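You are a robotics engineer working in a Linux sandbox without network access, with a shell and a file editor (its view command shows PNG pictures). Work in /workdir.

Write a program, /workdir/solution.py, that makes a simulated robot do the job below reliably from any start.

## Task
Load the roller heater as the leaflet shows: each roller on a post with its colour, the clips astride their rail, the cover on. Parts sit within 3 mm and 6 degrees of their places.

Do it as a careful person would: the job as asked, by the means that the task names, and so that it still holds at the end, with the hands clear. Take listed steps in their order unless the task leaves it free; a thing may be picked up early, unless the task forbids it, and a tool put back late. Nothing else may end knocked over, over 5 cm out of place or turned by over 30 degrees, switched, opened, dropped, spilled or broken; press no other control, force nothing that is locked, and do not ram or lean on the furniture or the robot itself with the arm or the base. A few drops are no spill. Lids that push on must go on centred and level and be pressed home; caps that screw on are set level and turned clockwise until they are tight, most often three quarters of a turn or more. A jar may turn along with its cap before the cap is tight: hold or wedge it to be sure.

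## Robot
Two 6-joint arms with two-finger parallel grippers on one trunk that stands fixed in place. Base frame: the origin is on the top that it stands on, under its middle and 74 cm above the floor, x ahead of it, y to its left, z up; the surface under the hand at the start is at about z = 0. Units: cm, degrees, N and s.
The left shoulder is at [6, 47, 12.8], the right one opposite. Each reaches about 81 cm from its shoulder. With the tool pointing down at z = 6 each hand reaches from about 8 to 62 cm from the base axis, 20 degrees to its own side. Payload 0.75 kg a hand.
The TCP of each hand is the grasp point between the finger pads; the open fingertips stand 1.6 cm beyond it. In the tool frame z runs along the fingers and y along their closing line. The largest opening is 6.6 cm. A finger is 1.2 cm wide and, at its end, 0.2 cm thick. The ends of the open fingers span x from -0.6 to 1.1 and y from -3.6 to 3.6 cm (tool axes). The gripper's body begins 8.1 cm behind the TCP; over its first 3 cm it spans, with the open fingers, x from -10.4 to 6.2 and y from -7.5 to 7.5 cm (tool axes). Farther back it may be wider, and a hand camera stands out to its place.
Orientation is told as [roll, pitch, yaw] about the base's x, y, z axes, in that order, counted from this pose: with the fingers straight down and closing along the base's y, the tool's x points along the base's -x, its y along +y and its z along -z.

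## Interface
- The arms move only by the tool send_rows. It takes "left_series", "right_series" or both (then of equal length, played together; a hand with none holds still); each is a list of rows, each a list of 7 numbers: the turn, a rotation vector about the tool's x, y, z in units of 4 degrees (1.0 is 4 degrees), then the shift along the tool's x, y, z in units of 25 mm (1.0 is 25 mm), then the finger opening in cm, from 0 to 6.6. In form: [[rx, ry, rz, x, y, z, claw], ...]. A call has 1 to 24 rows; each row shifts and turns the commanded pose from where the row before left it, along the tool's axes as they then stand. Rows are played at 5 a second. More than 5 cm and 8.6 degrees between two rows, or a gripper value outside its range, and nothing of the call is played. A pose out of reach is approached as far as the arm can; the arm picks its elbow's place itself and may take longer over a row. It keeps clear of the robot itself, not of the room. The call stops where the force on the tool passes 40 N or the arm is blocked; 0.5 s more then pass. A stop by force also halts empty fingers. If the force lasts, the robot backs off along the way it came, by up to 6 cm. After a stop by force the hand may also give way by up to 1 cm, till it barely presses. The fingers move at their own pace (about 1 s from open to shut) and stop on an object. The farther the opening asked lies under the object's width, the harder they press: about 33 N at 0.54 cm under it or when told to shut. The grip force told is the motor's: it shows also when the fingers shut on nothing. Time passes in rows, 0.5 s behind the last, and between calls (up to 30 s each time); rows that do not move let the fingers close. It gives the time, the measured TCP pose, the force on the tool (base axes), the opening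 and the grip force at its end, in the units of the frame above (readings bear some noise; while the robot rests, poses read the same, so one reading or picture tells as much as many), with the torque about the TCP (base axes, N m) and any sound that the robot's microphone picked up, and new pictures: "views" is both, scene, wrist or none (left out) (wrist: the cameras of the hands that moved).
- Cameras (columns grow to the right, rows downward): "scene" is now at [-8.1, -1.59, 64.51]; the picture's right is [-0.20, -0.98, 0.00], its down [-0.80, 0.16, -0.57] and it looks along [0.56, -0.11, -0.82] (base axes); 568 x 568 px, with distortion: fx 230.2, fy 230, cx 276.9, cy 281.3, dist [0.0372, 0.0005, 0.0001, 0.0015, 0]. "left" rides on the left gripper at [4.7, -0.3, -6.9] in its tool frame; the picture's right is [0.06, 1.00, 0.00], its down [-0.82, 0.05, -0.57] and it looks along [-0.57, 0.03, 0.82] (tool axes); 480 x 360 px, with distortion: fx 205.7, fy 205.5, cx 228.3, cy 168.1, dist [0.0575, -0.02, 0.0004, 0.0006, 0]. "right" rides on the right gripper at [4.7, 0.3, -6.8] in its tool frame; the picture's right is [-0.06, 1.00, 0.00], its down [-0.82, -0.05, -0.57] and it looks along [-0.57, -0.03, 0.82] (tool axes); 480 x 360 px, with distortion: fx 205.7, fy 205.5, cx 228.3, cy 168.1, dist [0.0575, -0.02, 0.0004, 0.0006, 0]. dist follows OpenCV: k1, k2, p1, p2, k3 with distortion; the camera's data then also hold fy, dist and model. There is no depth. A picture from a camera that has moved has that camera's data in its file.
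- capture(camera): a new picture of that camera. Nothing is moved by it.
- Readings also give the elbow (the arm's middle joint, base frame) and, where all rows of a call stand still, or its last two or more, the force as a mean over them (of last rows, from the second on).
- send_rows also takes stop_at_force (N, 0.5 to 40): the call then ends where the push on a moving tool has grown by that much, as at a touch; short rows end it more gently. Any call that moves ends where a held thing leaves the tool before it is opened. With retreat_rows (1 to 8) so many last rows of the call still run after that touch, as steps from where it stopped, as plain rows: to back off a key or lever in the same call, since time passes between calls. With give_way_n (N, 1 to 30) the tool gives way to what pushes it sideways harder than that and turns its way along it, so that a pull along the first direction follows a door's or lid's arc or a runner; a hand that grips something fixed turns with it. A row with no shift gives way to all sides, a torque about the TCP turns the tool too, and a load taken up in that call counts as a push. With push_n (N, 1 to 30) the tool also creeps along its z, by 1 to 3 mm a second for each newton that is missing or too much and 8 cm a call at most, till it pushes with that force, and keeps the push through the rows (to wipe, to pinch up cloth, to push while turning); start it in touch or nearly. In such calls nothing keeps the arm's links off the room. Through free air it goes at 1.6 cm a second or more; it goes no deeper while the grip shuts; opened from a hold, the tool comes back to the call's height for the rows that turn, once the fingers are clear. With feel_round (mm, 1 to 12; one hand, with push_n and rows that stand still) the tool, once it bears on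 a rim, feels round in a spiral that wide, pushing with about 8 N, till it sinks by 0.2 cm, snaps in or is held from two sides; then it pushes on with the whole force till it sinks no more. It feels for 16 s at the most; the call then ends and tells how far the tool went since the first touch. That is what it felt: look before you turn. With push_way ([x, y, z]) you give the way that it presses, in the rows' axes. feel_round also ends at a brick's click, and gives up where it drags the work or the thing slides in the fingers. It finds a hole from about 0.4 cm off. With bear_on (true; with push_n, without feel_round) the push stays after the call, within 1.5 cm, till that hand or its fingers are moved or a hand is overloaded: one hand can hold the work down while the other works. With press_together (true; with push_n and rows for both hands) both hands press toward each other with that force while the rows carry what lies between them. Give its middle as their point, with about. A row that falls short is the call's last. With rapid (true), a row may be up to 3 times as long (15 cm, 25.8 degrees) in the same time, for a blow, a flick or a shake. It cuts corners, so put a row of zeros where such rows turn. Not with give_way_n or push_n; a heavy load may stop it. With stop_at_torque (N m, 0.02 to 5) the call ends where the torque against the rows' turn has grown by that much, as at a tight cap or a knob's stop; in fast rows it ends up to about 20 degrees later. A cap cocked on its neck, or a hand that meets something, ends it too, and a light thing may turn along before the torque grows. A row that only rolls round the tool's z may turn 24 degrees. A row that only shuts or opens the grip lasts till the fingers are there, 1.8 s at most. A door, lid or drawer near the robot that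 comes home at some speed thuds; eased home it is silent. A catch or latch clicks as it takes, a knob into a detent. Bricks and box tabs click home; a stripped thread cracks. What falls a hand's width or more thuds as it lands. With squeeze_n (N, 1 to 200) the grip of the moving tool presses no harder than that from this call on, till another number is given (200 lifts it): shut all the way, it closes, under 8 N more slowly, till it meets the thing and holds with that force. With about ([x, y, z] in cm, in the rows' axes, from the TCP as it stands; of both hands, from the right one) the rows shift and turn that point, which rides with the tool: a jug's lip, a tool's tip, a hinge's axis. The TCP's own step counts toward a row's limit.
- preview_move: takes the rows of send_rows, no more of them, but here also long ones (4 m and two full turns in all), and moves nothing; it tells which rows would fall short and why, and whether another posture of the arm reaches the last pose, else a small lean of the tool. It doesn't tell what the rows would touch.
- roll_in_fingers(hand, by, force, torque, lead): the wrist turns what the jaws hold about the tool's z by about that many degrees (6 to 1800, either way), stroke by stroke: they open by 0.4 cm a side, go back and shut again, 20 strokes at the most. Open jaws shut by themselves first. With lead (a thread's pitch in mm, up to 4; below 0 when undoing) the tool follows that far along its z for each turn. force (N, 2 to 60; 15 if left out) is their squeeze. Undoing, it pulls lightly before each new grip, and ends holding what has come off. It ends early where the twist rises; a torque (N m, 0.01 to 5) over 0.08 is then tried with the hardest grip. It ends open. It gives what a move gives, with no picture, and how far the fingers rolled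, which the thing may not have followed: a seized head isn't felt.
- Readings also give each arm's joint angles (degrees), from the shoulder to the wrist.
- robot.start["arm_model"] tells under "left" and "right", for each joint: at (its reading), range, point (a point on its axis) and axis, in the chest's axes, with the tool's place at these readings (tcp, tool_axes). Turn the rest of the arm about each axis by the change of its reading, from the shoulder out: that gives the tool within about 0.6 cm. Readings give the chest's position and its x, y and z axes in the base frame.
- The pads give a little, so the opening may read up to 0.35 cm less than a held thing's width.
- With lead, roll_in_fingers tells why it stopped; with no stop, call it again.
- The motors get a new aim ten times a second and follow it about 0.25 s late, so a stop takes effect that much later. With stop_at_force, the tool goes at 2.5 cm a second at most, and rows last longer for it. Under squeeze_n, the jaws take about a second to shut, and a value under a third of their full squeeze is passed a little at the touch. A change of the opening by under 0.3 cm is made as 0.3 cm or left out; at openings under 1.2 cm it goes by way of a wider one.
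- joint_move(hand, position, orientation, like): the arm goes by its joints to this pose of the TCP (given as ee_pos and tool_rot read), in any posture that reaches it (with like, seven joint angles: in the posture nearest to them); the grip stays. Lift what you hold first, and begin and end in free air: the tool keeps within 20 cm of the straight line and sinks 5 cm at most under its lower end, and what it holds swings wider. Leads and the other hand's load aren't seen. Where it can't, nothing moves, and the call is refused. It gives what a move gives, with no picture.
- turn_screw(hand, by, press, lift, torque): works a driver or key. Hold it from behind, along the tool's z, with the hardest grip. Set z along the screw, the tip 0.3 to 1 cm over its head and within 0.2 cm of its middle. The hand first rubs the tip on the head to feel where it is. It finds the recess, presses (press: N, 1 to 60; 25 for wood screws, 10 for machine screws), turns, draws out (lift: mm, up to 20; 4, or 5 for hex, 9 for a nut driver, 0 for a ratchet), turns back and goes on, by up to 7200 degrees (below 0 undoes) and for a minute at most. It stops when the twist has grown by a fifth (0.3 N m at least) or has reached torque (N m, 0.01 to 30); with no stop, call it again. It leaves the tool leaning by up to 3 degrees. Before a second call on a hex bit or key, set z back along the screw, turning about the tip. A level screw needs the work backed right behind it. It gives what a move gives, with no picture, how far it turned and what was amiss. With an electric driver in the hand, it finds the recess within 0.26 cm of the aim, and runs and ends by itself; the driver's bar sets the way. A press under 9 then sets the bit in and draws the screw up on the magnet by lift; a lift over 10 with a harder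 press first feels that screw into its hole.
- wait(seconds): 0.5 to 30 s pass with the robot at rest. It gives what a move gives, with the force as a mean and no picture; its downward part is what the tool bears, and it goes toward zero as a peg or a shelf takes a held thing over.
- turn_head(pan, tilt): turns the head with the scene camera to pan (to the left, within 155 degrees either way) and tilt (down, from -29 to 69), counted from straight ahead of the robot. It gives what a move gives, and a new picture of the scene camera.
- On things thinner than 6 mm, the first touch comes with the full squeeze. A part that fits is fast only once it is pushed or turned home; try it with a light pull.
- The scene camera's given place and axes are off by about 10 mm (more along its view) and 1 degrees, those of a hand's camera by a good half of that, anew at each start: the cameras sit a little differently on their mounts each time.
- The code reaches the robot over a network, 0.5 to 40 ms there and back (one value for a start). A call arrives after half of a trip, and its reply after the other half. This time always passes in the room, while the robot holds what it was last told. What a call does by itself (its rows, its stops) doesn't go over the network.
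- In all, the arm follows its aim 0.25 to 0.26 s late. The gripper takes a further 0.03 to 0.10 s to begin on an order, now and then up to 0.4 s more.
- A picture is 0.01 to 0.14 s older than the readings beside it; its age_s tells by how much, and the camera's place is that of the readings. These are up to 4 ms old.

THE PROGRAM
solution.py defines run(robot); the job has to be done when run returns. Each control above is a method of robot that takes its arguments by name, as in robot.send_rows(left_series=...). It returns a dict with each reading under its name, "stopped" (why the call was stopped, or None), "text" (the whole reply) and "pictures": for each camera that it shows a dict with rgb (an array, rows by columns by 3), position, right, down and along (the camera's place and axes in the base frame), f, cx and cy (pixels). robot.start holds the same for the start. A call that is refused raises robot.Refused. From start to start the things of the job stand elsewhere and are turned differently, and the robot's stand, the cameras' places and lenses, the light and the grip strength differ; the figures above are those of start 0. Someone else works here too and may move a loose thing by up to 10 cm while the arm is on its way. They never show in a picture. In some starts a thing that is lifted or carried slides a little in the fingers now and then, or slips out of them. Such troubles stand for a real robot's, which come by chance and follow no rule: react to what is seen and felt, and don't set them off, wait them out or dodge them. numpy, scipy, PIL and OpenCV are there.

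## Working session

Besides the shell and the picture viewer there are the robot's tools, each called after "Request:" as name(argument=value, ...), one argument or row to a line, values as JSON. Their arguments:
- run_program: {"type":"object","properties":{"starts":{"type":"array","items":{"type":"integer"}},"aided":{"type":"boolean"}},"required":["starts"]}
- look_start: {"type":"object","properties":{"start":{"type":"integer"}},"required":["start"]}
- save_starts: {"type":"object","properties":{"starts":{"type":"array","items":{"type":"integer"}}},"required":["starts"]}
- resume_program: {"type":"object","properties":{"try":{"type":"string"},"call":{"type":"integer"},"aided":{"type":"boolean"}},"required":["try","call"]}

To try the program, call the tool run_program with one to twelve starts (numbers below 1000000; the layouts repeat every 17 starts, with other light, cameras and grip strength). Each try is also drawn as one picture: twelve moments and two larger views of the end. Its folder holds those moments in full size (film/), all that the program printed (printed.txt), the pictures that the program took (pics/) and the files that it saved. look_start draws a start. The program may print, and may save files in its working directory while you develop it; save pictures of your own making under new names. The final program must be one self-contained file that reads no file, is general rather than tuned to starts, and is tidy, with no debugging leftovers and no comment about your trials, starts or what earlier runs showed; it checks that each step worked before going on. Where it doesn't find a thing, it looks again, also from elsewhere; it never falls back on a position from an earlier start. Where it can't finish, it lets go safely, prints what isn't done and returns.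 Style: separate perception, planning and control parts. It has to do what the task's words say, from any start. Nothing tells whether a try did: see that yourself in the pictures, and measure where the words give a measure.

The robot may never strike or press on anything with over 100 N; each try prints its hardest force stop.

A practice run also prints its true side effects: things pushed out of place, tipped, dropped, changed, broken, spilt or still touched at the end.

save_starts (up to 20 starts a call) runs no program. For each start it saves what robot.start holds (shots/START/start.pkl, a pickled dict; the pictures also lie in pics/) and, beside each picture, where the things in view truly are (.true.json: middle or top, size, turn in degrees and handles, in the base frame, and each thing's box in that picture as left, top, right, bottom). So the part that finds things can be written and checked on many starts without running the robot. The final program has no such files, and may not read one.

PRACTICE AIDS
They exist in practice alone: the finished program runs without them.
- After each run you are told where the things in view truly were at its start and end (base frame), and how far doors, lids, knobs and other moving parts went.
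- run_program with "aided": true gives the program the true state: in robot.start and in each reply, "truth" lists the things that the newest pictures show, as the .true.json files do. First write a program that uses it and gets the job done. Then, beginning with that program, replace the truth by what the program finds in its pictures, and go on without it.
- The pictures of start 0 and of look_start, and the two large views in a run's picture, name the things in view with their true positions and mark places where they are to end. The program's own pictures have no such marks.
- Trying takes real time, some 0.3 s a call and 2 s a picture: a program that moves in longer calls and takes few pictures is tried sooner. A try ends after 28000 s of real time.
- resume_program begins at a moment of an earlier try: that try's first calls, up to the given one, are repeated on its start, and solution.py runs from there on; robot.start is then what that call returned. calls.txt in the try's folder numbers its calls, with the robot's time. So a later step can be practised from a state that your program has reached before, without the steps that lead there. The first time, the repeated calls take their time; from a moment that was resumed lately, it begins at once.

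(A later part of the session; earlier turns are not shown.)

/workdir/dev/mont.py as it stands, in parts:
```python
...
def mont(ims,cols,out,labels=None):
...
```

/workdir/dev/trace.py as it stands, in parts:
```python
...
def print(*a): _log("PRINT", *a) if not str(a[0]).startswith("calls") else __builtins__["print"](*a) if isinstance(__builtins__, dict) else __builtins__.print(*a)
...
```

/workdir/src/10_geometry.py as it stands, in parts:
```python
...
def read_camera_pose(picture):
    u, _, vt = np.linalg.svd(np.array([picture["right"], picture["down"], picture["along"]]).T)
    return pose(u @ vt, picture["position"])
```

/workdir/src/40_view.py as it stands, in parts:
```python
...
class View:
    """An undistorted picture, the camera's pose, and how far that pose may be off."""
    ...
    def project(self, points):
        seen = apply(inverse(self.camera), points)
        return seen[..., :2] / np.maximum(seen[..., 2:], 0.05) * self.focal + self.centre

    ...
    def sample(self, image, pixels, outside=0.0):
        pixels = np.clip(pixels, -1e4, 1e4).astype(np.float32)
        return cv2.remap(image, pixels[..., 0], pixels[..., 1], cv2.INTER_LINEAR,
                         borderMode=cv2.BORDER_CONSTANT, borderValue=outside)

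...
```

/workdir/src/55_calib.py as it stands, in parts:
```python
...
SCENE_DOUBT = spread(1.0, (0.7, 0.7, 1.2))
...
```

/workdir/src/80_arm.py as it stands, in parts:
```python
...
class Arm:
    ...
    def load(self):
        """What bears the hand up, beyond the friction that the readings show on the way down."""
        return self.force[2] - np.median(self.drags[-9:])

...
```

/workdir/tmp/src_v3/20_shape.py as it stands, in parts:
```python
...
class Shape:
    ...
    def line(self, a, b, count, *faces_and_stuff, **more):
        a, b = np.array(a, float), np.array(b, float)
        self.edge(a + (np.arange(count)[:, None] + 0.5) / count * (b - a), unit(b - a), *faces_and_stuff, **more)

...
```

```bash
cd /workdir && cat src/50_find.py dev/trace.py dev/t.sh dev/replay.py dev/show.py dev/raw.py dev/mkresume.py
```

```text
FOOT = 0.5  # about the height at which a loose part stands, on a tray or on the table


def spots(view, stuff, height, radius, ring=None, length=0.0, least=0.3, count=12):
    """Where at that height a disc or a bar of the stuff shows, with none of it in a ring round it."""
    step = 0.2
    x, y = np.meshgrid(np.arange(0, 66, step), np.arange(-70, 70, step))
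    pixels = view.project(np.stack([x, y, np.full_like(x, height)], -1))
    value = view.sample(view.map_of(stuff), pixels) * ~view.hidden(pixels)
    offsets = np.stack(np.meshgrid(*2 * [np.arange(-30, 31) * step]), -1)
    yaws, scores = np.arange(0, 180, 15 if length else 180), []
    for yaw in yaws:
        along, across = np.moveaxis(np.abs(offsets @ turn(2, yaw)[:2, :2]), -1, 0)
        distance = np.hypot(np.maximum(along - length / 2, 0), across)
        kernel = (distance <= radius) / (distance <= radius).sum()
        if ring:
            band = (distance >= ring[0]) & (distance <= ring[1])
            kernel = kernel - 1.3 * band / band.sum()
        scores.append(cv2.filter2D(value, -1, kernel))
    score, found = np.max(scores, 0), []
    while len(found) < count and score.max() > least:
        cell = np.unravel_index(score.argmax(), score.shape)
        found.append((x[cell], y[cell], yaws[np.argmax([each[cell] for each in scores])]))
        score[np.hypot(x - x[cell], y - y[cell]) < 1.8 + length] = 0
    return found


def fit_heater(view, loaded, guess, doubt=spread((0.05, 0.05, 0.3), (0.1, 0.1, 0.03)), reaches=(8, 5, 4, 3)):
    fit = Fit(view, heater_shape(loaded), guess, doubt, reaches)
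    return fit if fit.good(20, 0.6) else None


def find_heater(view, loaded, near=None, radius=32.0, swing=180):
    """Search for the heater round a pose, or on the whole table."""
    shape, stuffs = heater_shape(loaded), (DARK, PURPLE, PINK, GREEN)
    starts = turned(upright(30, 0) if near is None else near, np.arange(-swing, swing, 10) + 5)
    rough = search(view, shape, starts, radius, min(2.0, radius / 5), stuffs, count=4)
    fine = [search(view, shape, turned(T, (-6, -3, 0, 3, 6)), 2.0, 0.4, stuffs)[0] for _, T in rough]
    for score, T in sorted(fine, key=lambda entry: -entry[0])[:2]:
        fit = fit_heater(view, loaded, T, spread((0.05, 0.05, 3), (1, 1, 0.03)), (12, 9, 6, 4, 3, 2.5))
        if score > 0.2 and fit and fit.support >= 70:
            return fit
    return None


def part_doubt(kind, shift, tilt, swing):
    return spread((tilt, tilt, 0.001 if kind.round else swing), shift)


def scored_fit(view, kind, guess, doubt, reaches, others):
    fit = Fit(view, kind.shape, guess, doubt, reaches, others)
    fit.score = match(view, kind.shape, fit.pose, np.zeros((1, 3)), [kind.stuff])[0]
    return fit


def fit_part(view, kind, guess, shift=0.3, tilt=0.3, swing=3.0, reaches=(6, 4, 3, 2.5), others=()):
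    """Fit a part that should be within about that shift, tilt and turn of the guess."""
    fit = scored_fit(view, kind, guess, part_doubt(kind, shift, tilt, swing), reaches, others)
    return fit if fit.good(25, 0.4) and fit.score > 0.4 else None


def best_of(fits):
    return max(filter(None, fits), key=lambda fit: fit.score + fit.share, default=None)


def find_part(view, kind, guess, radius, swing=0, others=()):
    """Search for a part within a radius and a turn of the guess."""
    step = 4 if kind is COVER else 12
    starts = [guess] if kind.round else turned(guess, np.arange(-(swing // step), swing // step + 1) * step)
    rough = search(view, kind.shape, starts, radius, max(0.15, radius / 12), [kind.stuff], count=3)
    tilt = 0.3 if tilt_of(guess) < 1 else 3
    return best_of(fit_part(view, kind, T, tilt=tilt, swing=6, others=others) for score, T in rough if score > 0.35)


def find_seated(view, kind, seat, others):
    """A part on its seat, or some way up its post or rail."""
    play = 0.25 if kind is COVER else 0.1
    return best_of(fit_part(view, kind, shifted(seat, rise * Z), (play, play, 0.3), 0.6 * kind.lean, 2, others=others)
                   for rise in np.arange(0, kind.entry + 0.3, 0.5))


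def find_held(view, kind, tool, grasp, others):
    """A part between the fingers, which may have slid or swivelled there."""
    def fit_at(T):
        return fit_part(view, kind, T, 0.25, 2.5, 2.5, (8, 6, 4, 3, 2.5), others)

    fit = fit_at(tool @ inverse(grasp.tool))
    if fit and fit.score > 0.55 and fit.share > 0.6 and not grasp.makeshift:
        return fit
    slides = grid(1.5, 0.25)[:, :2] @ tool[:3, [0, 2]].T
    swivelled = [tool @ turned_about(inverse(grasp.tool), turn(1, angle), grasp.pinch) for angle in range(-48, 49, 6)]
    return best_of([fit, *(fit_at(T) for _, T in best_shifts(view, kind.shape, swivelled, slides, [kind.stuff], 6))])


def handle_spots(view, foot):
    return spots(view, MAROON, foot + COVER_TOP + 1.3, 0.7, (2.2, 3.0), 5.6, 0.5, 3)


def find_standing(view, kind):
    """The poses of all parts of a kind that stand on the table or on a tray, and how doubtful each is."""
    if kind.round:
        size, radius, swing = kind.blocks[0, 2], 0.4, 0
        places = spots(view, kind.stuff, FOOT + ROLLER_HEIGHT, 0.42 * size, (0.62 * size, 0.92 * size), least=0.2)
    elif kind is CLIP:
        places, radius, swing = spots(view, YELLOW, FOOT + 2.2, 1.1, least=0.5), 1.0, 90
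    else:
        places, radius, swing = handle_spots(view, FOOT), 1.5, 12
    found = []
    for x, y, yaw in places:
        fit = find_part(view, kind, upright(x, y, FOOT, yaw), radius, swing)
        if fit and fit.score > 0.55 and fit.share > 0.5 and -1.6 < fit.pose[2, 3] - FOOT < 1.0:
            middle = apply(fit.pose, kind.shape.middle)
            x, y, _ = view.unproject(view.project(middle), FOOT + kind.shape.middle[2])
            found.append((upright(x, y, FOOT, yaw_of(fit.pose)), np.trace(fit.covariance[3:, 3:])))
    return found


def find_stains(view, kind, floor):
    """Points at which a part may lie, any way up, on a floor of that height."""
    height = floor + kind.shows_at
    places = handle_spots(view, floor) if kind is COVER else spots(view, kind.stuff, height, 0.7, least=0.55)
    return [np.array([x, y, height]) for x, y, _ in places]


def top_evidence(view, kind, place):
    """How plainly a roller shows a tinted disc, not a dark bore, within the white rim where this pose has its top."""
    evidence, ring = 0.0, kind.blocks[0, 2] * np.array([turn(2, angle)[:, 0] for angle in range(0, 360, 20)])
    for height, out in ((0, -1), (ROLLER_HEIGHT, 1)):
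        pixels = view.project(apply(place, np.array([0.2 * ring, 0.75 * ring]) + height * Z))
        middle, rim = np.log(np.median(view.sample(view.rgb, pixels), 1) + 5)
        tinted = ramp((middle - rim) @ TINTS[kind.stuff], 0.08, 0.15)
        hollow = (1 - tinted) * ramp((rim - middle).mean(), 0.5, 0.9)
        facing = out * place[:3, 2] @ unit(view.eye - apply(place, height * Z))
        evidence += out * (tinted - hollow) * ramp(facing, 0.12, 0.4) * (1 - view.hidden(pixels).mean())
    return evidence


def right_way_up(views, kind, place, needed):
    """The pose, turned end over end if it is a roller's and the views give that much evidence for it."""
    if kind.round and sum(top_evidence(view, kind, place) for view in views) < -needed:
        return place @ pose(turn(0, 180), ROLLER_HEIGHT * Z)
    return place


def triangulate(views, stuff, near):
    """The middle of the patch of that stuff that the views share round a point."""
    points = near + grid(4.0, 0.25) + np.arange(max(0.8 - near[2], -6), 8, 0.25)[:, None, None] * Z
    votes = np.zeros(points.shape[:2])
    for view in views:
        patches = np.where(view.blind > 0, 0.3, view.map_of(stuff)).astype(np.float32)
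        votes = votes + view.sample(cv2.GaussianBlur(patches, (0, 0), 4), view.project(points))
    return points[votes >= 0.9 * votes.max()].mean(0) if votes.max() > 0.45 * len(views) else None


def attitudes(kind):
    """Rotations that cover all ways that a part may lie."""
    count = np.arange(160 if kind.round else 110)
    tilts = np.degrees(np.arccos(1 - 2 * count / count[-1]))
    return [turn(2, 137.5 * k) @ turn(1, tilt) @ turn(2, spin) for k, tilt in zip(count, tilts)
            for spin in range(0, 180, 180 if kind.round else 20) if kind.rests or tilt < 50]


def fit_jointly(views, kind, guess, others):
    """Fit a part to several views at once. Returns how well it agrees with them, and its pose."""
    carry = adjoint(pose(p=kind.shape.middle))
    loose = carry @ part_doubt(kind, 0.4, 6, 6) @ carry.T
    for reach in (8, 8, 6, 5, 4, 3):
        fits = [Fit(view, kind.shape, guess, loose, [reach], others) for view in views]
        weights = [np.linalg.inv(fit.covariance + spread(0.3, 0.08)) for fit in fits]
        pull = sum(weight @ to_twist(inverse(guess) @ fit.pose) for weight, fit in zip(weights, fits))
        guess = guess @ from_twist(np.linalg.solve(sum(weights), pull))
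    fits = [scored_fit(view, kind, guess, spread(0.3, 0.05), [3], others) for view in views]
    return np.average([fit.score + fit.share for fit in fits], weights=[fit.expected + 1 for fit in fits]) / 2, guess


def find_fallen(views, kind, near, others):
    """The pose of a part that lies any way round a point, from several views, or None."""
    middle = triangulate(views, kind.stuff, near)
    if middle is None:
        return None
    guesses, shifts = [pose(R, middle - R @ kind.shape.middle) for R in attitudes(kind)], grid(0.6, 0.3)
    guesses.sort(key=lambda T: -sum(match(view, kind.shape, T, shifts, [kind.stuff]).max() for view in views))
    for _ in range(2):
        agreement, place = max((fit_jointly(views, kind, T, others) for T in guesses[:16]), key=lambda entry: entry[0])
        guesses = [turned_about(place, place[:3, :3] @ R @ place[:3, :3].T, apply(place, kind.shape.middle))
                   for R in (turn(0, 0), turn(0, 180), turn(2, 90))]
    sunk = max(-kind.span(place)[0], 0)
    return shifted(right_way_up(views, kind, place, 0), sunk * Z) if agreement > 0.6 and sunk < 1.5 else None


def looks_like_wood(view, points):
    pixels = view.project(points)
    hue, saturation, value = np.moveaxis(cv2.cvtColor(view.sample(view.rgb, pixels), cv2.COLOR_RGB2HSV), -1, 0)
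    return (hue > 15) & (hue < 50) & (saturation > 0.27) & (value > 60) & ~view.hidden(pixels)




# ---- dev tracing (not part of the final file) ----
import pickle as _pk, traceback as _tb, time as _time
_OUT = []
_CALLS = []
def _log(*a): _OUT.append('%4d ' % len(_CALLS) + ' '.join(str(x) for x in a))
def _r(v, n=2): return '[' + ' '.join('%.*f' % (n, x) for x in np.ravel(v)) + ']'
def _tw(T): x = to_twist(T); return _r(np.degrees(x[:3]), 1) + _r(x[3:])
class _Proxy:
    def __init__(s, r): s._r = r; s.start = r.start; s.Refused = r.Refused; s.last = r.start; s.truth = r.start.get('truth')
    def __getattr__(s, name):
        def call(**kw):
            try: rep = getattr(s._r, name)(**kw)
            except s.Refused as e:
                _log('REFUSED', name, e); _CALLS.append((name, kw, str(e))); raise
            _CALLS.append((name, kw, _strip(rep))); s.last = rep
            if rep.get('pictures') and rep.get('truth'): s.truth = rep['truth']
            if rep.get('stopped'): _log('STOPPED', rep['stopped'])
            return rep
        return call
def _strip(rep):
    out = {k: v for k, v in rep.items() if k not in ('arm_model',)}
    out['pictures'] = {c: {k: v for k, v in p.items() if k != 'rgb'} for c, p in (rep.get('pictures') or {}).items()}
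    return out
def _wrap(owner, name, after=None, before=None):
    f = owner[name] if isinstance(owner, dict) else getattr(owner, name, None)
    if f is None: return
    def g(*a, **k):
        if before: before(*a, **k)
        out = f(*a, **k)
        if after: after(out, *a, **k)
        return out
    if isinstance(owner, dict): owner[name] = g
    else: setattr(owner, name, g)
_FITS = []
def _fitlog(what, fit, guess):
    if fit is None: return _log('   ', what, 'NONE')
    _FITS.append((len(_CALLS), what, fit)) if globals().get('_KEEP') else None
    _log('   ', what, '%d/%d' % (fit.support, fit.expected), 's%.2f' % getattr(fit, 'score', 0), 'at', _r(fit.pose[:3, 3]), 'yaw %.1f tilt %.1f' % (yaw_of(fit.pose), tilt_of(fit.pose)),
         'd', _tw(inverse(guess) @ fit.pose) if guess is not None else '', 'sd', _r(np.sqrt(np.diag(fit.covariance)[3:])))
_depth = [0]
def _nested(name, label):
    f = globals()[name]
    def g(*a, **k):
        _depth[0] += 1
        try: out = f(*a, **k)
        finally: _depth[0] -= 1
        if not _depth[0]: label(out, *a, **k)
        return out
    globals()[name] = g
_nested('fit_part', lambda o, v, kind, guess, *a, **k: _fitlog('fit ' + kind.name, o, guess))
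_nested('find_part', lambda o, v, kind, guess, *a, **k: _fitlog('find ' + kind.name, o, guess))
_nested('find_seated', lambda o, v, kind, guess, *a, **k: _fitlog('fit ' + kind.name, o, guess))
_nested('fit_heater', lambda o, v, l, guess, *a, **k: _fitlog('fit heater', o, guess))
_nested('find_heater', lambda o, v, l, near=None, *a, **k: _fitlog('find heater', o, near))
_nested('find_standing', lambda o, v, kind: o and _log('    standing', kind.name, *[_r(T[:2, 3], 1) + '%.2f' % d for T, d in o]))
_nested('find_held', lambda o, v, kind, tool, grasp, *a: _fitlog('held ' + kind.name, o, tool @ inverse(grasp.tool)))
_nested('find_fallen', lambda o, v, kind, near, *a: _log('    fallen', kind.name, len(v), 'near', _r(near, 1), None if o is None else (_r(apply(o, kind.shape.middle)), 'z', _r(o[:3, 2]), 'x', _r(o[:3, 0]))))
_G = globals()
_wrap(_G, 'calibrate', lambda o, m, *a: _log('CALIB', _r(o[1], 1), [_r(x.offsets, 1) for x in m.values()]))
_wrap(Planner, 'next_move', lambda m, *a, **k: _log('PLAN', m and (m.hand, m.part.kind.name, 'held' if isinstance(m.part, Hold) else _r(m.part.middle, 1), 'grasp', [g is m.grasp for g in m.part.grasps].index(True), 'pitch %.0f' % (180 - tilt_of(m.grasp.tool)), 'slot', m.slot, _r(m.place[:3, 3], 1), 'tilt %.0f' % tilt_of(m.place), 'cost %.1f' % m.cost)))
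_wrap(Arm, 'follow', lambda o, s, goals, point: _log('      go', s.hand[0], _r(apply(s.tool, point)), 'miss', _r(np.degrees(to_twist(s.goal @ inverse(s.tool))[:3]), 1), _r(s.miss(s.goal, point)), 'b%.1f' % (s.bias[0, 1] + s.heading[1] * s.bias[1, 1]), 'st', _r(s.strain[:5], 1) if s.strain.any() else '', 'F', _r(s.force, 0), 'w', s.width))
_wrap(Arm, 'lower', lambda o, s, goal, point, within=.15, **k: o < within or _log('    lowered', o, 'miss', _r(s.miss(goal, point))))
_wrap(Scout, 'sight_seated', lambda o, s, arm, m: _log('  SITS', m.slot, o is not None and _tw(o)))
_wrap(Arm, 'press', lambda o, s, goal, point, f: _log('    pressed to %.0f N, left %.2f' % (f, o), 'miss', _r(s.miss(goal, point)[:2]), 'load %.0f' % s.loads[-1]))
_wrap(Arm, 'set_fingers', lambda o, s, op, **k: _log('    fingers', op, '->', s.width))
_wrap(Setback, '__init__', lambda o, s, m='': _log('SETBACK', m))
for _n in ('pick', 'seat', 'put_down', 'survey', 'park', 'locate_heater', 'recover', 'examine', 'check_seated'):
    for _c in (Job, Scout): _wrap(_c, _n, before=lambda *a, _n=_n, **k: _log(' ', _n.upper()))
def print(*a): _log("PRINT", *a) if not str(a[0]).startswith("calls") else __builtins__["print"](*a) if isinstance(__builtins__, dict) else __builtins__.print(*a)
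def _restore(job):
    import base64, zlib
    st = _pk.loads(zlib.decompress(base64.b64decode(_STATE)))
    for h, a in job.scout.arms.items():
        for k, v in st[h].items(): setattr(a, k, v)
        for k, v in st[h + 'm'].items(): setattr(a.model, k, v)
    t = job.table; t.heater, t.loaded, t.bare = st['heater'], st['loaded'], st['bare']
    t.loose = [Part(KINDS[k], p, d) for k, p, d in st['loose']]
    if st['hold']:
        k, h, g, o = st['hold']; t.hold = Hold(KINDS[k], h, Grasp(*g), o)
    if st.get('lost'): t.lost = KINDS[st['lost'][0]], st['lost'][1]
    job.scout.out, job.scout.calibrated = st['out'], True
def _prestart(robot):
    if '_STATE' in _G:
        robot.start = dict(robot.start); robot.start['pictures'] = {h: dict(right=X, down=Y, along=Z, position=0 * X) for h in HANDS}
        _wrap(Job, '__init__', lambda o, s, *a: _restore(s))
_run = run
def run(robot):
    p = _Proxy(robot); t0 = _time.process_time(); _prestart(p)
    try: _run(p)
    except Exception:
        _log(_tb.format_exc()); print(_tb.format_exc()[-600:])
    finally:
        _log('END t', p.last.get('time_s'), 'cpu %.0f' % (_time.process_time() - t0))
        if not globals().get('_KEEP'):
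            open('trace.txt', 'w').write('\n'.join(_OUT) + '\n')
            _pk.dump((_strip(robot.start) | {'arm_model': None}, _CALLS), open('calls.pkl', 'wb'))
            print('calls', len(_CALLS), '|', ' | '.join(l.strip()[:90] for l in _OUT if 'SETBACK' in l)[-700:])
#!/bin/bash
# t.sh run from to
awk -v a=${2:-0} -v b=${3:-99999} '$1>=a && $1<=b' /workdir/runs/$1/trace.txt | sed 's/  */ /g; s/ sd \[.*//; s/-0\.0\([] ]\)/0\1/g; s/ 0\.\([0-9]\)/ .\1/g; s/\[0\./[./g; s/-0\./-./g' | cut -c1-150
"""replay a run offline: R=Replay(run); R.go() runs the current sources against the logged replies"""
import pickle,glob,numpy as np,cv2,os
class End(BaseException): pass
def calls(run):
    start,C=pickle.load(open(f'/workdir/runs/{run}/calls.pkl','rb')); return start,C
import functools
@functools.lru_cache(None)
def numbers(run):
    have=sorted({int(os.path.basename(f).split('_')[0]) for f in glob.glob(f'/workdir/runs/{run}/pics/*.png')})
    ks=[k+1 for k,(n,kw,r) in enumerate(calls(run)[1]) if not isinstance(r,str) and r['pictures']]
    return dict(zip(ks[::-1],have[::-1]))
def withpics(run,k,rep):
    k=numbers(run).get(k,0)
    if not k and not glob.glob(f'/workdir/runs/{run}/pics/000_*.png'): return rep
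    rep=dict(rep); rep['pictures']={c:{**p,'rgb':np.ascontiguousarray(cv2.imread(f'/workdir/runs/{run}/pics/{k:03d}_{c}.png')[...,::-1])} for c,p in rep['pictures'].items()}; return rep
class Fake:
    class Refused(Exception): pass
    def __init__(s,run,upto=None):
        s.run=run; st,s.C=calls(run); s.start=withpics(run,0,st); s.k=0; s.upto=upto or len(s.C)
    def __getattr__(s,name):
        def call(**kw):
            if s.k>=s.upto: raise End
            n,k,rep=s.C[s.k]; s.k+=1
            if n!=name: print('diverged at',s.k); raise End
            if isinstance(rep,str): raise s.Refused(rep)
            return withpics(s.run,s.k,rep)
        return call
def replay(run,upto=None,patch=None):
    """runs the run's own solution.py; returns its globals (with _FITS and JOB)"""
    G={'_KEEP':True}; exec(compile(open(f'/workdir/runs/{run}/solution.py').read(),'sol','exec'),G)
    G['_wrap'](G['Job'],'__init__',lambda o,s,*a: G.__setitem__('JOB',s))
    G['_VIEWS']={}
    G['_wrap'](G['Arm'],'look',lambda o,s: G['_VIEWS'].__setitem__(len(G['_CALLS']),(o,s.tool,s.width,s.hand)))
    if patch: patch(G)
    try: G['run'](Fake(run,upto))
    except End: pass
    return G
"""show.py run call [call...]: draw the fits made on these calls' pictures"""
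import sys; sys.path.insert(0,'/workdir/dev')
import load, replay
from load import mont,np
run=sys.argv[1]; ks=list(map(int,sys.argv[2:])); G=replay.replay(run,max(ks)); load.Fit=G['Fit']; ims=[];lab=[]
for k in ks:
    fs=[f for c,w,f in G['_FITS'] if c==k]
    if fs: 
        b=fs[0].view.blind.copy(); ims.append(load.drawfit(fs,2 if len(ks)<5 else 1.33))
    elif k in G['_VIEWS']: ims.append(load.drawfit(G['_VIEWS'][k][0],2 if len(ks)<5 else 1.33))
    else: continue
    lab.append(k)
mont(ims,2 if len(ks)<5 else 3,'/workdir/tmp/a.png',lab)
"""raw.py run scale call...: the raw pictures of these calls, turned upright; optional crop via env CROP=x0,y0,x1,y1"""
import sys,os; sys.path.insert(0,'/workdir/dev')
import replay, numpy as np, cv2
from mont import mont
run=sys.argv[1]; s=float(sys.argv[2]); ks=list(map(int,sys.argv[3:])); st,C=replay.calls(run); ims=[]
for k in ks:
    for c,p in replay.withpics(run,k,C[k-1][2])['pictures'].items():
        im=p['rgb'] if c=='scene' else p['rgb'][::-1,::-1]
        if os.environ.get('CROP'): a=list(map(int,os.environ['CROP'].split(','))); im=im[a[1]:a[3],a[0]:a[2]]
        ims.append(cv2.resize((255*(im/255)**.8).astype(np.uint8),None,fx=s,fy=s,interpolation=cv2.INTER_CUBIC))
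mont(ims,max(1,min(len(ims),1950//ims[0].shape[1])),'/workdir/tmp/a.png',ks)
"""mkresume.py run call [python to edit st]: build a solution.py that carries the job's state at the last step boundary up to that call"""
import sys,os,pickle,base64,zlib,copy; sys.path.insert(0,'/workdir/dev')
import replay, numpy as np
run,upto=sys.argv[1],int(sys.argv[2]); f=f'/workdir/tmp/state2_{run}_{upto}.pkl'
if not os.path.exists(f):
    S={}
    def patch(G):
        def snap(job,*a):
            sc=getattr(job,'scout',job)
            if getattr(job,'unchecked',None): return
            t=job.table; K=G['KINDS']; st=dict(k=len(G['_CALLS']),heater=t.heater,loaded=t.loaded,bare=t.bare,out=sc.out,loose=[(K.index(p.kind),p.place,p.doubt) for p in t.loose],
                hold=t.hold and (K.index(t.hold.kind),t.hold.hand,tuple(t.hold.grasp),t.hold.origin),lost=getattr(t,'lost',None) and (K.index(t.lost[0]),t.lost[1]))
            for h,a in sc.arms.items():
                st[h]={k:getattr(a,k) for k in('command','goal','heading','opening')}; st[h+'m']={k:v for k,v in vars(a.model).items()}
            S['s']=copy.deepcopy(st)
        G['_wrap'](G['Job'],'advance',before=snap)
    replay.replay(run,upto,patch); pickle.dump(S['s'],open(f,'wb'))
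st=pickle.load(open(f,'rb')); os.system('/workdir/dev/build.sh')
if len(sys.argv)>3: exec(sys.argv[3])
open('/workdir/solution.py','a').write('_STATE = %r\n'%base64.b64encode(zlib.compress(pickle.dumps(st))).decode()); print('resume at call',st['k'],'loaded',sorted(st['loaded']))
```

```bash
cd /workdir && ls runs/018_start44 runs/018_start44/film | head -40; cat runs/018_start44/printed.txt | head -30; ls shots; python3 -c "
import pickle,json
s=pickle.load(open('shots/0/start.pkl','rb'))
print(s['text'][:3000])
print(s.keys())
"
```

```text
runs/018_start44:
calls.pkl
calls.txt
film
film.png
pics
printed.txt
solution.py
trace.txt

runs/018_start44/film:
00_0s.png
01_36s.png
02_77s.png
03_110s.png
04_153s.png
05_217s.png
06_302s.png
07_418s.png
08_573s.png
09_679s.png
10_786s.png
11_896s.png
calls 805 | 382 SETBACK the right arm stopped short: stopped in row 5 (right hand): the arm was blocke | 439 SETBACK the right arm stopped short: stopped in row 1 (right hand): the force on the t | 464 SETBACK the right arm stopped short: stopped in row 1 (right hand): the force on the t | 584 SETBACK the right arm stopped short: out of reach | 592 SETBACK the right arm stopped short: out of reach | 598 SETBACK the right arm stopped short: out of reach | 607 SETBACK a clip is not where it was | 637 SETBACK the heater is not where it was
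0
1
10
11
12
13
14
15
16
2
3
4
5
6
7
8
9
time_s: 0.0
left_ee_pos: [27.29, 9.89, 28.15]
left_tool_rot: [0.7, 0.4, 0.0]
left_wrist_force: [-0.2, 0.3, -0.6]
left_ft_torque: [-0.05, -0.03, -0.03]
left_gripper_width: 6.6
left_grasp_force: 0.0
left_joint angles: [60.1, 16.5, 0.0, 57.6, 0.0, 106.8, 60.1]
left_elbow: [13.11, 34.7, 39.89]
right_ee_pos: [36.08, -21.23, 23.71]
right_tool_rot: [-0.4, 0.4, 0.0]
right_wrist_force: [0.2, 0.2, -0.6]
right_ft_torque: [0.01, 0.0, -0.01]
right_gripper_width: 6.6
right_grasp_force: 0.2
right_joint angles: [40.6, 7.6, 0.0, 78.8, 0.0, 94.3, 40.5]
right_elbow: [13.49, -40.6, 41.82]
chest position: [0.0, 0.01, 12.81]
chest axes: [[1.0, 0.0, 0.0], [0.0, 1.0, 0.0], [0.0, 0.0, 1.0]]
head pan, tilt: [-11.4, 55.1]
dict_keys(['stopped', 'text', 'time_s', 'left_ee_pos', 'left_tool_rot', 'left_wrist_force', 'left_ft_torque', 'left_gripper_width', 'left_grasp_force', 'left_joint angles', 'left_elbow', 'right_ee_pos', 'right_tool_rot', 'right_wrist_force', 'right_ft_torque', 'right_gripper_width', 'right_grasp_force', 'right_joint angles', 'right_elbow', 'chest position', 'chest axes', 'head pan, tilt', 'pictures', 'arm_model'])
```

```bash
cd /workdir && cat dev/mont.py && python3 - <<'E'
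import sys; sys.path.insert(0,'dev')
from mont import mont
import cv2,glob
ims=[];lab=[]
for r in (39,42,44,46,47,48):
    f=sorted(glob.glob(f'runs/018_start{r}/film/*'))
    im=cv2.imread(f[0])[...,::-1]; print(im.shape,f[0],len(f))
    ims.append(cv2.resize(im,None,fx=640/im.shape[1],fy=640/im.shape[1])); lab.append(r)
mont(ims,3,'tmp/a.png',lab)
E
```

```text
import sys,cv2,numpy as np
def mont(ims,cols,out,labels=None):
    h=max(i.shape[0] for i in ims); w=max(i.shape[1] for i in ims)
    rows=(len(ims)+cols-1)//cols
    M=np.zeros((rows*h,cols*w,3),np.uint8)
    for k,i in enumerate(ims):
        i=np.ascontiguousarray(i).copy()
        if labels: cv2.putText(i,str(labels[k]),(4,16),0,0.5,(255,0,0),1,cv2.LINE_AA)
        M[k//cols*h:k//cols*h+i.shape[0],k%cols*w:k%cols*w+i.shape[1]]=i
    cv2.imwrite(out,M[...,::-1])
def up(i,s): return cv2.resize(np.ascontiguousarray(i),None,fx=s,fy=s,interpolation=cv2.INTER_CUBIC)
(400, 640, 3) runs/018_start39/film/00_0s.png 12
(400, 640, 3) runs/018_start42/film/00_0s.png 12
(400, 640, 3) runs/018_start44/film/00_0s.png 12
(400, 640, 3) runs/018_start46/film/00_0s.png 12
(400, 640, 3) runs/018_start47/film/00_0s.png 12
(400, 640, 3) runs/018_start48/film/00_0s.png 12
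```

View /workdir/tmp/a.png

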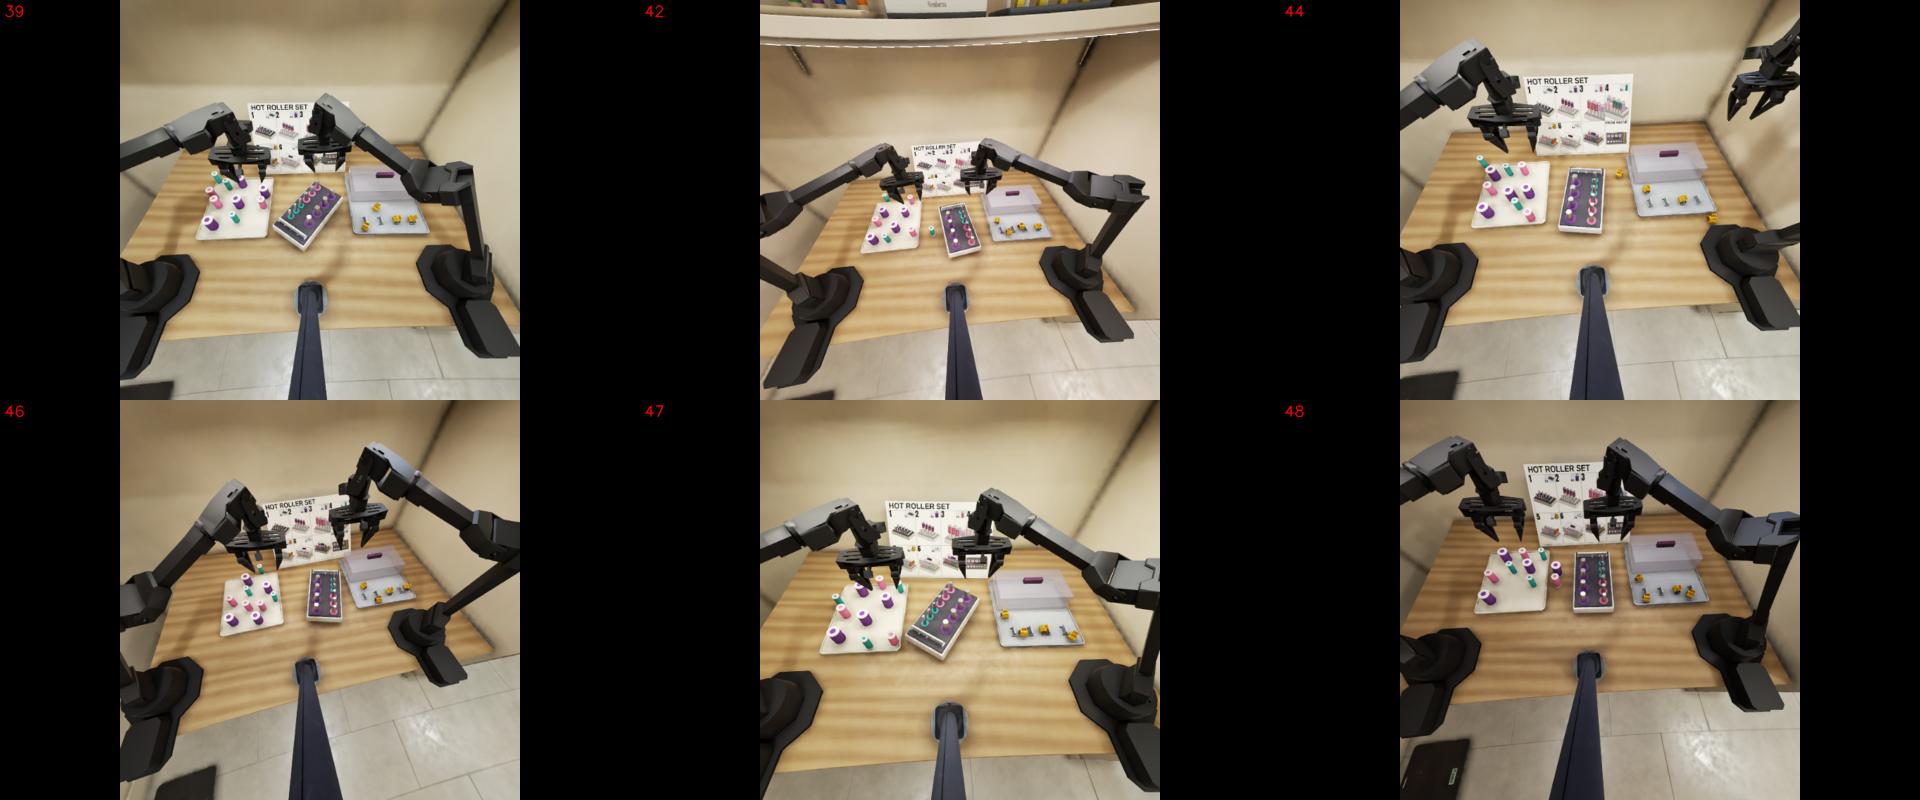

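```bash
cd /workdir && cat dev/load.py && cat > tmp/w1.py <<'E'
import sys; sys.path.insert(0,'dev')
from load import *
import pickle,cv2
ims=[];lab=[]
for s in range(17):
    st=pickle.load(open(f'shots/{s}/start.pkl','rb')); p=st['pictures']['scene']
    v=View(p,read_camera_pose(p),SCENE_DOUBT)
    xs=np.arange(80,-30,-0.4); ys=np.arange(85,-85,-0.4)
    Yg,Xg=np.meshgrid(ys,xs)
    px=v.project(np.stack([Xg,Yg,0*Xg],-1))
    im=v.sample(v.rgb,px).astype(np.uint8).copy()
    for y in (-70,-60,-50,50,60,70): cv2.line(im,(int((85-y)/.4),0),(int((85-y)/.4),im.shape[0]),(0,0,255) if abs(y)==60 else (0,255,255),1)
    for x in (50,60,70): cv2.line(im,(0,int((80-x)/.4)),(im.shape[1],int((80-x)/.4)),(0,0,255) if x==60 else (0,255,255),1)
    ims.append(im); lab.append(s)
mont(ims,4,'tmp/a.png',lab)
E
python3 tmp/w1.py
```

```text
"""exec all source parts into one namespace"""
import glob, pickle, json, time, sys, numpy as np
for _f in sorted(glob.glob('/workdir/src/*.py')): exec(compile(open(_f).read(),_f,'exec'),globals())
from mont import *
np.set_printoptions(precision=3,suppress=True,linewidth=200)
def log(run): return pickle.load(open(f'/workdir/runs/{run}/log.pkl','rb'))
def shot(s): return pickle.load(open(f'/workdir/shots/{s}/start.pkl','rb'))
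def truth(s): return json.load(open(f'/workdir/shots/{s}/pics/000_scene.true.json'))['things']
def drawfit(fits,s=2,flip=True,gamma=.75,blind=True):
    fits=fits if isinstance(fits,(list,tuple)) else [fits]
    v=fits[0].view if isinstance(fits[0],Fit) else fits[0]; im=255*(v.rgb/255)**gamma
    if blind: im=im*(1-.3*v.blind[...,None])+.3*v.blind[...,None]*np.array([0,0,255])
    im=cv2.resize(im.astype(np.uint8),None,fx=s,fy=s,interpolation=cv2.INTER_CUBIC)
    for f in fits:
        if not isinstance(f,Fit): continue
        i,px,o=f.visible_edges(); m=dict(zip(f.index,f.misses()[0]))
        for k,p in zip(i,px):
            c=(255,255,0) if k not in m else (0,255,0) if abs(m[k])<1 else (255,0,0)
            cv2.circle(im,tuple((((p+.5)*s-.5)*16).astype(int)),18,c,-1,cv2.LINE_AA,4)
    return np.ascontiguousarray(im[::-1,::-1]) if flip else im
def crop(im,c,r):
    c=np.array(c).astype(int); return cv2.copyMakeBorder(im,r,r,r,r,0)[max(c[1],0):max(c[1],0)+2*r,max(c[0],0):max(c[0],0)+2*r]
def bundle(build,G,obs,fixed=(),reaches=(6,5,4,3,3,2.5,2.5,2.5),damp=30.):
    """obs: list of [view,pose,doubt,extra]; build(G,extra)->shape"""
    names=[k for k in G if k not in fixed]; T0=[o[1] for o in obs]; G0=dict(G)
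    for R in reaches:
        A=np.eye(len(names))*damp;b=damp*np.array([G[k]-G0[k] for k in names]); keep=[];rs=[]; cache={}
        for o,t0 in zip(obs,T0):
            v,T,D,ex=o
            if ex not in cache: cache[ex]=[build(G,ex)]+[build({**G,k:G[k]+1e-5},ex) for k in names]
            f=Fit.__new__(Fit); f.view=v; f.shape=cache[ex][0]; f.pose=T; f.others=(); f.find_edges(R); r,J=f.misses(); Jg=[]
            for s in cache[ex][1:]: f.shape=s; Jg.append((f.misses()[0]-r)/1e-5)
            Jg=np.array(Jg).T; W=1/(1+(r/(R/4))**2)/.5**2; P=np.linalg.inv(D)
            Hi=np.linalg.inv(J.T@(J*W[:,None])+P); gp=J.T@(W*r)+P@to_twist(inverse(t0)@T); Xm=J.T@(Jg*W[:,None])
            A+=Jg.T@(Jg*W[:,None])-Xm.T@Hi@Xm; b+=Jg.T@(W*r)-Xm.T@Hi@gp; keep.append((Hi,Xm,gp)); rs.append(np.median(np.abs(r)))
        d=-np.linalg.solve(A,b)
        for k,e in zip(names,d): G[k]+=e
        for o,(Hi,Xm,gp) in zip(obs,keep): o[1]=o[1]@from_twist(-Hi@(gp+Xm@d))
    print('res',np.array(rs).round(2)); print({k:round(float(x),3) for k,x in G.items()}); print('sd',dict(zip(names,np.sqrt(np.diag(np.linalg.inv(A))).round(3).tolist())))
    return G
def darkblind(v,thr=60):
    m=(cv2.GaussianBlur(v.rgb.max(2),(0,0),1)<thr).astype(np.uint8); m=cv2.morphologyEx(m,cv2.MORPH_OPEN,np.ones((7,7)))
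    n,l,st,_=cv2.connectedComponentsWithStats(m); m=np.isin(l,[k for k in range(1,n) if st[k,4]>6000])
    v.blind[cv2.dilate(m.astype(np.uint8),np.ones((7,7)))>0]=1; return v
def rawview(r,h,d=(3,.8)): p=r['pictures'][h]; return View(p,read_camera_pose(p),spread(*d))
def zoom(f,size=300,pad=.75):
    im=drawfit(f,4,flip=False); px=(f.view.project(apply(f.pose,f.shape.points))+.5)*4; c=(px.min(0)+px.max(0))/2; r=int(min(700,np.ptp(px,axis=0).max()*pad))
    return np.ascontiguousarray(cv2.resize(crop(im,np.clip(c,0,[im.shape[1]-1,im.shape[0]-1]),r),(size,size),interpolation=cv2.INTER_AREA)[::-1,::-1])
```

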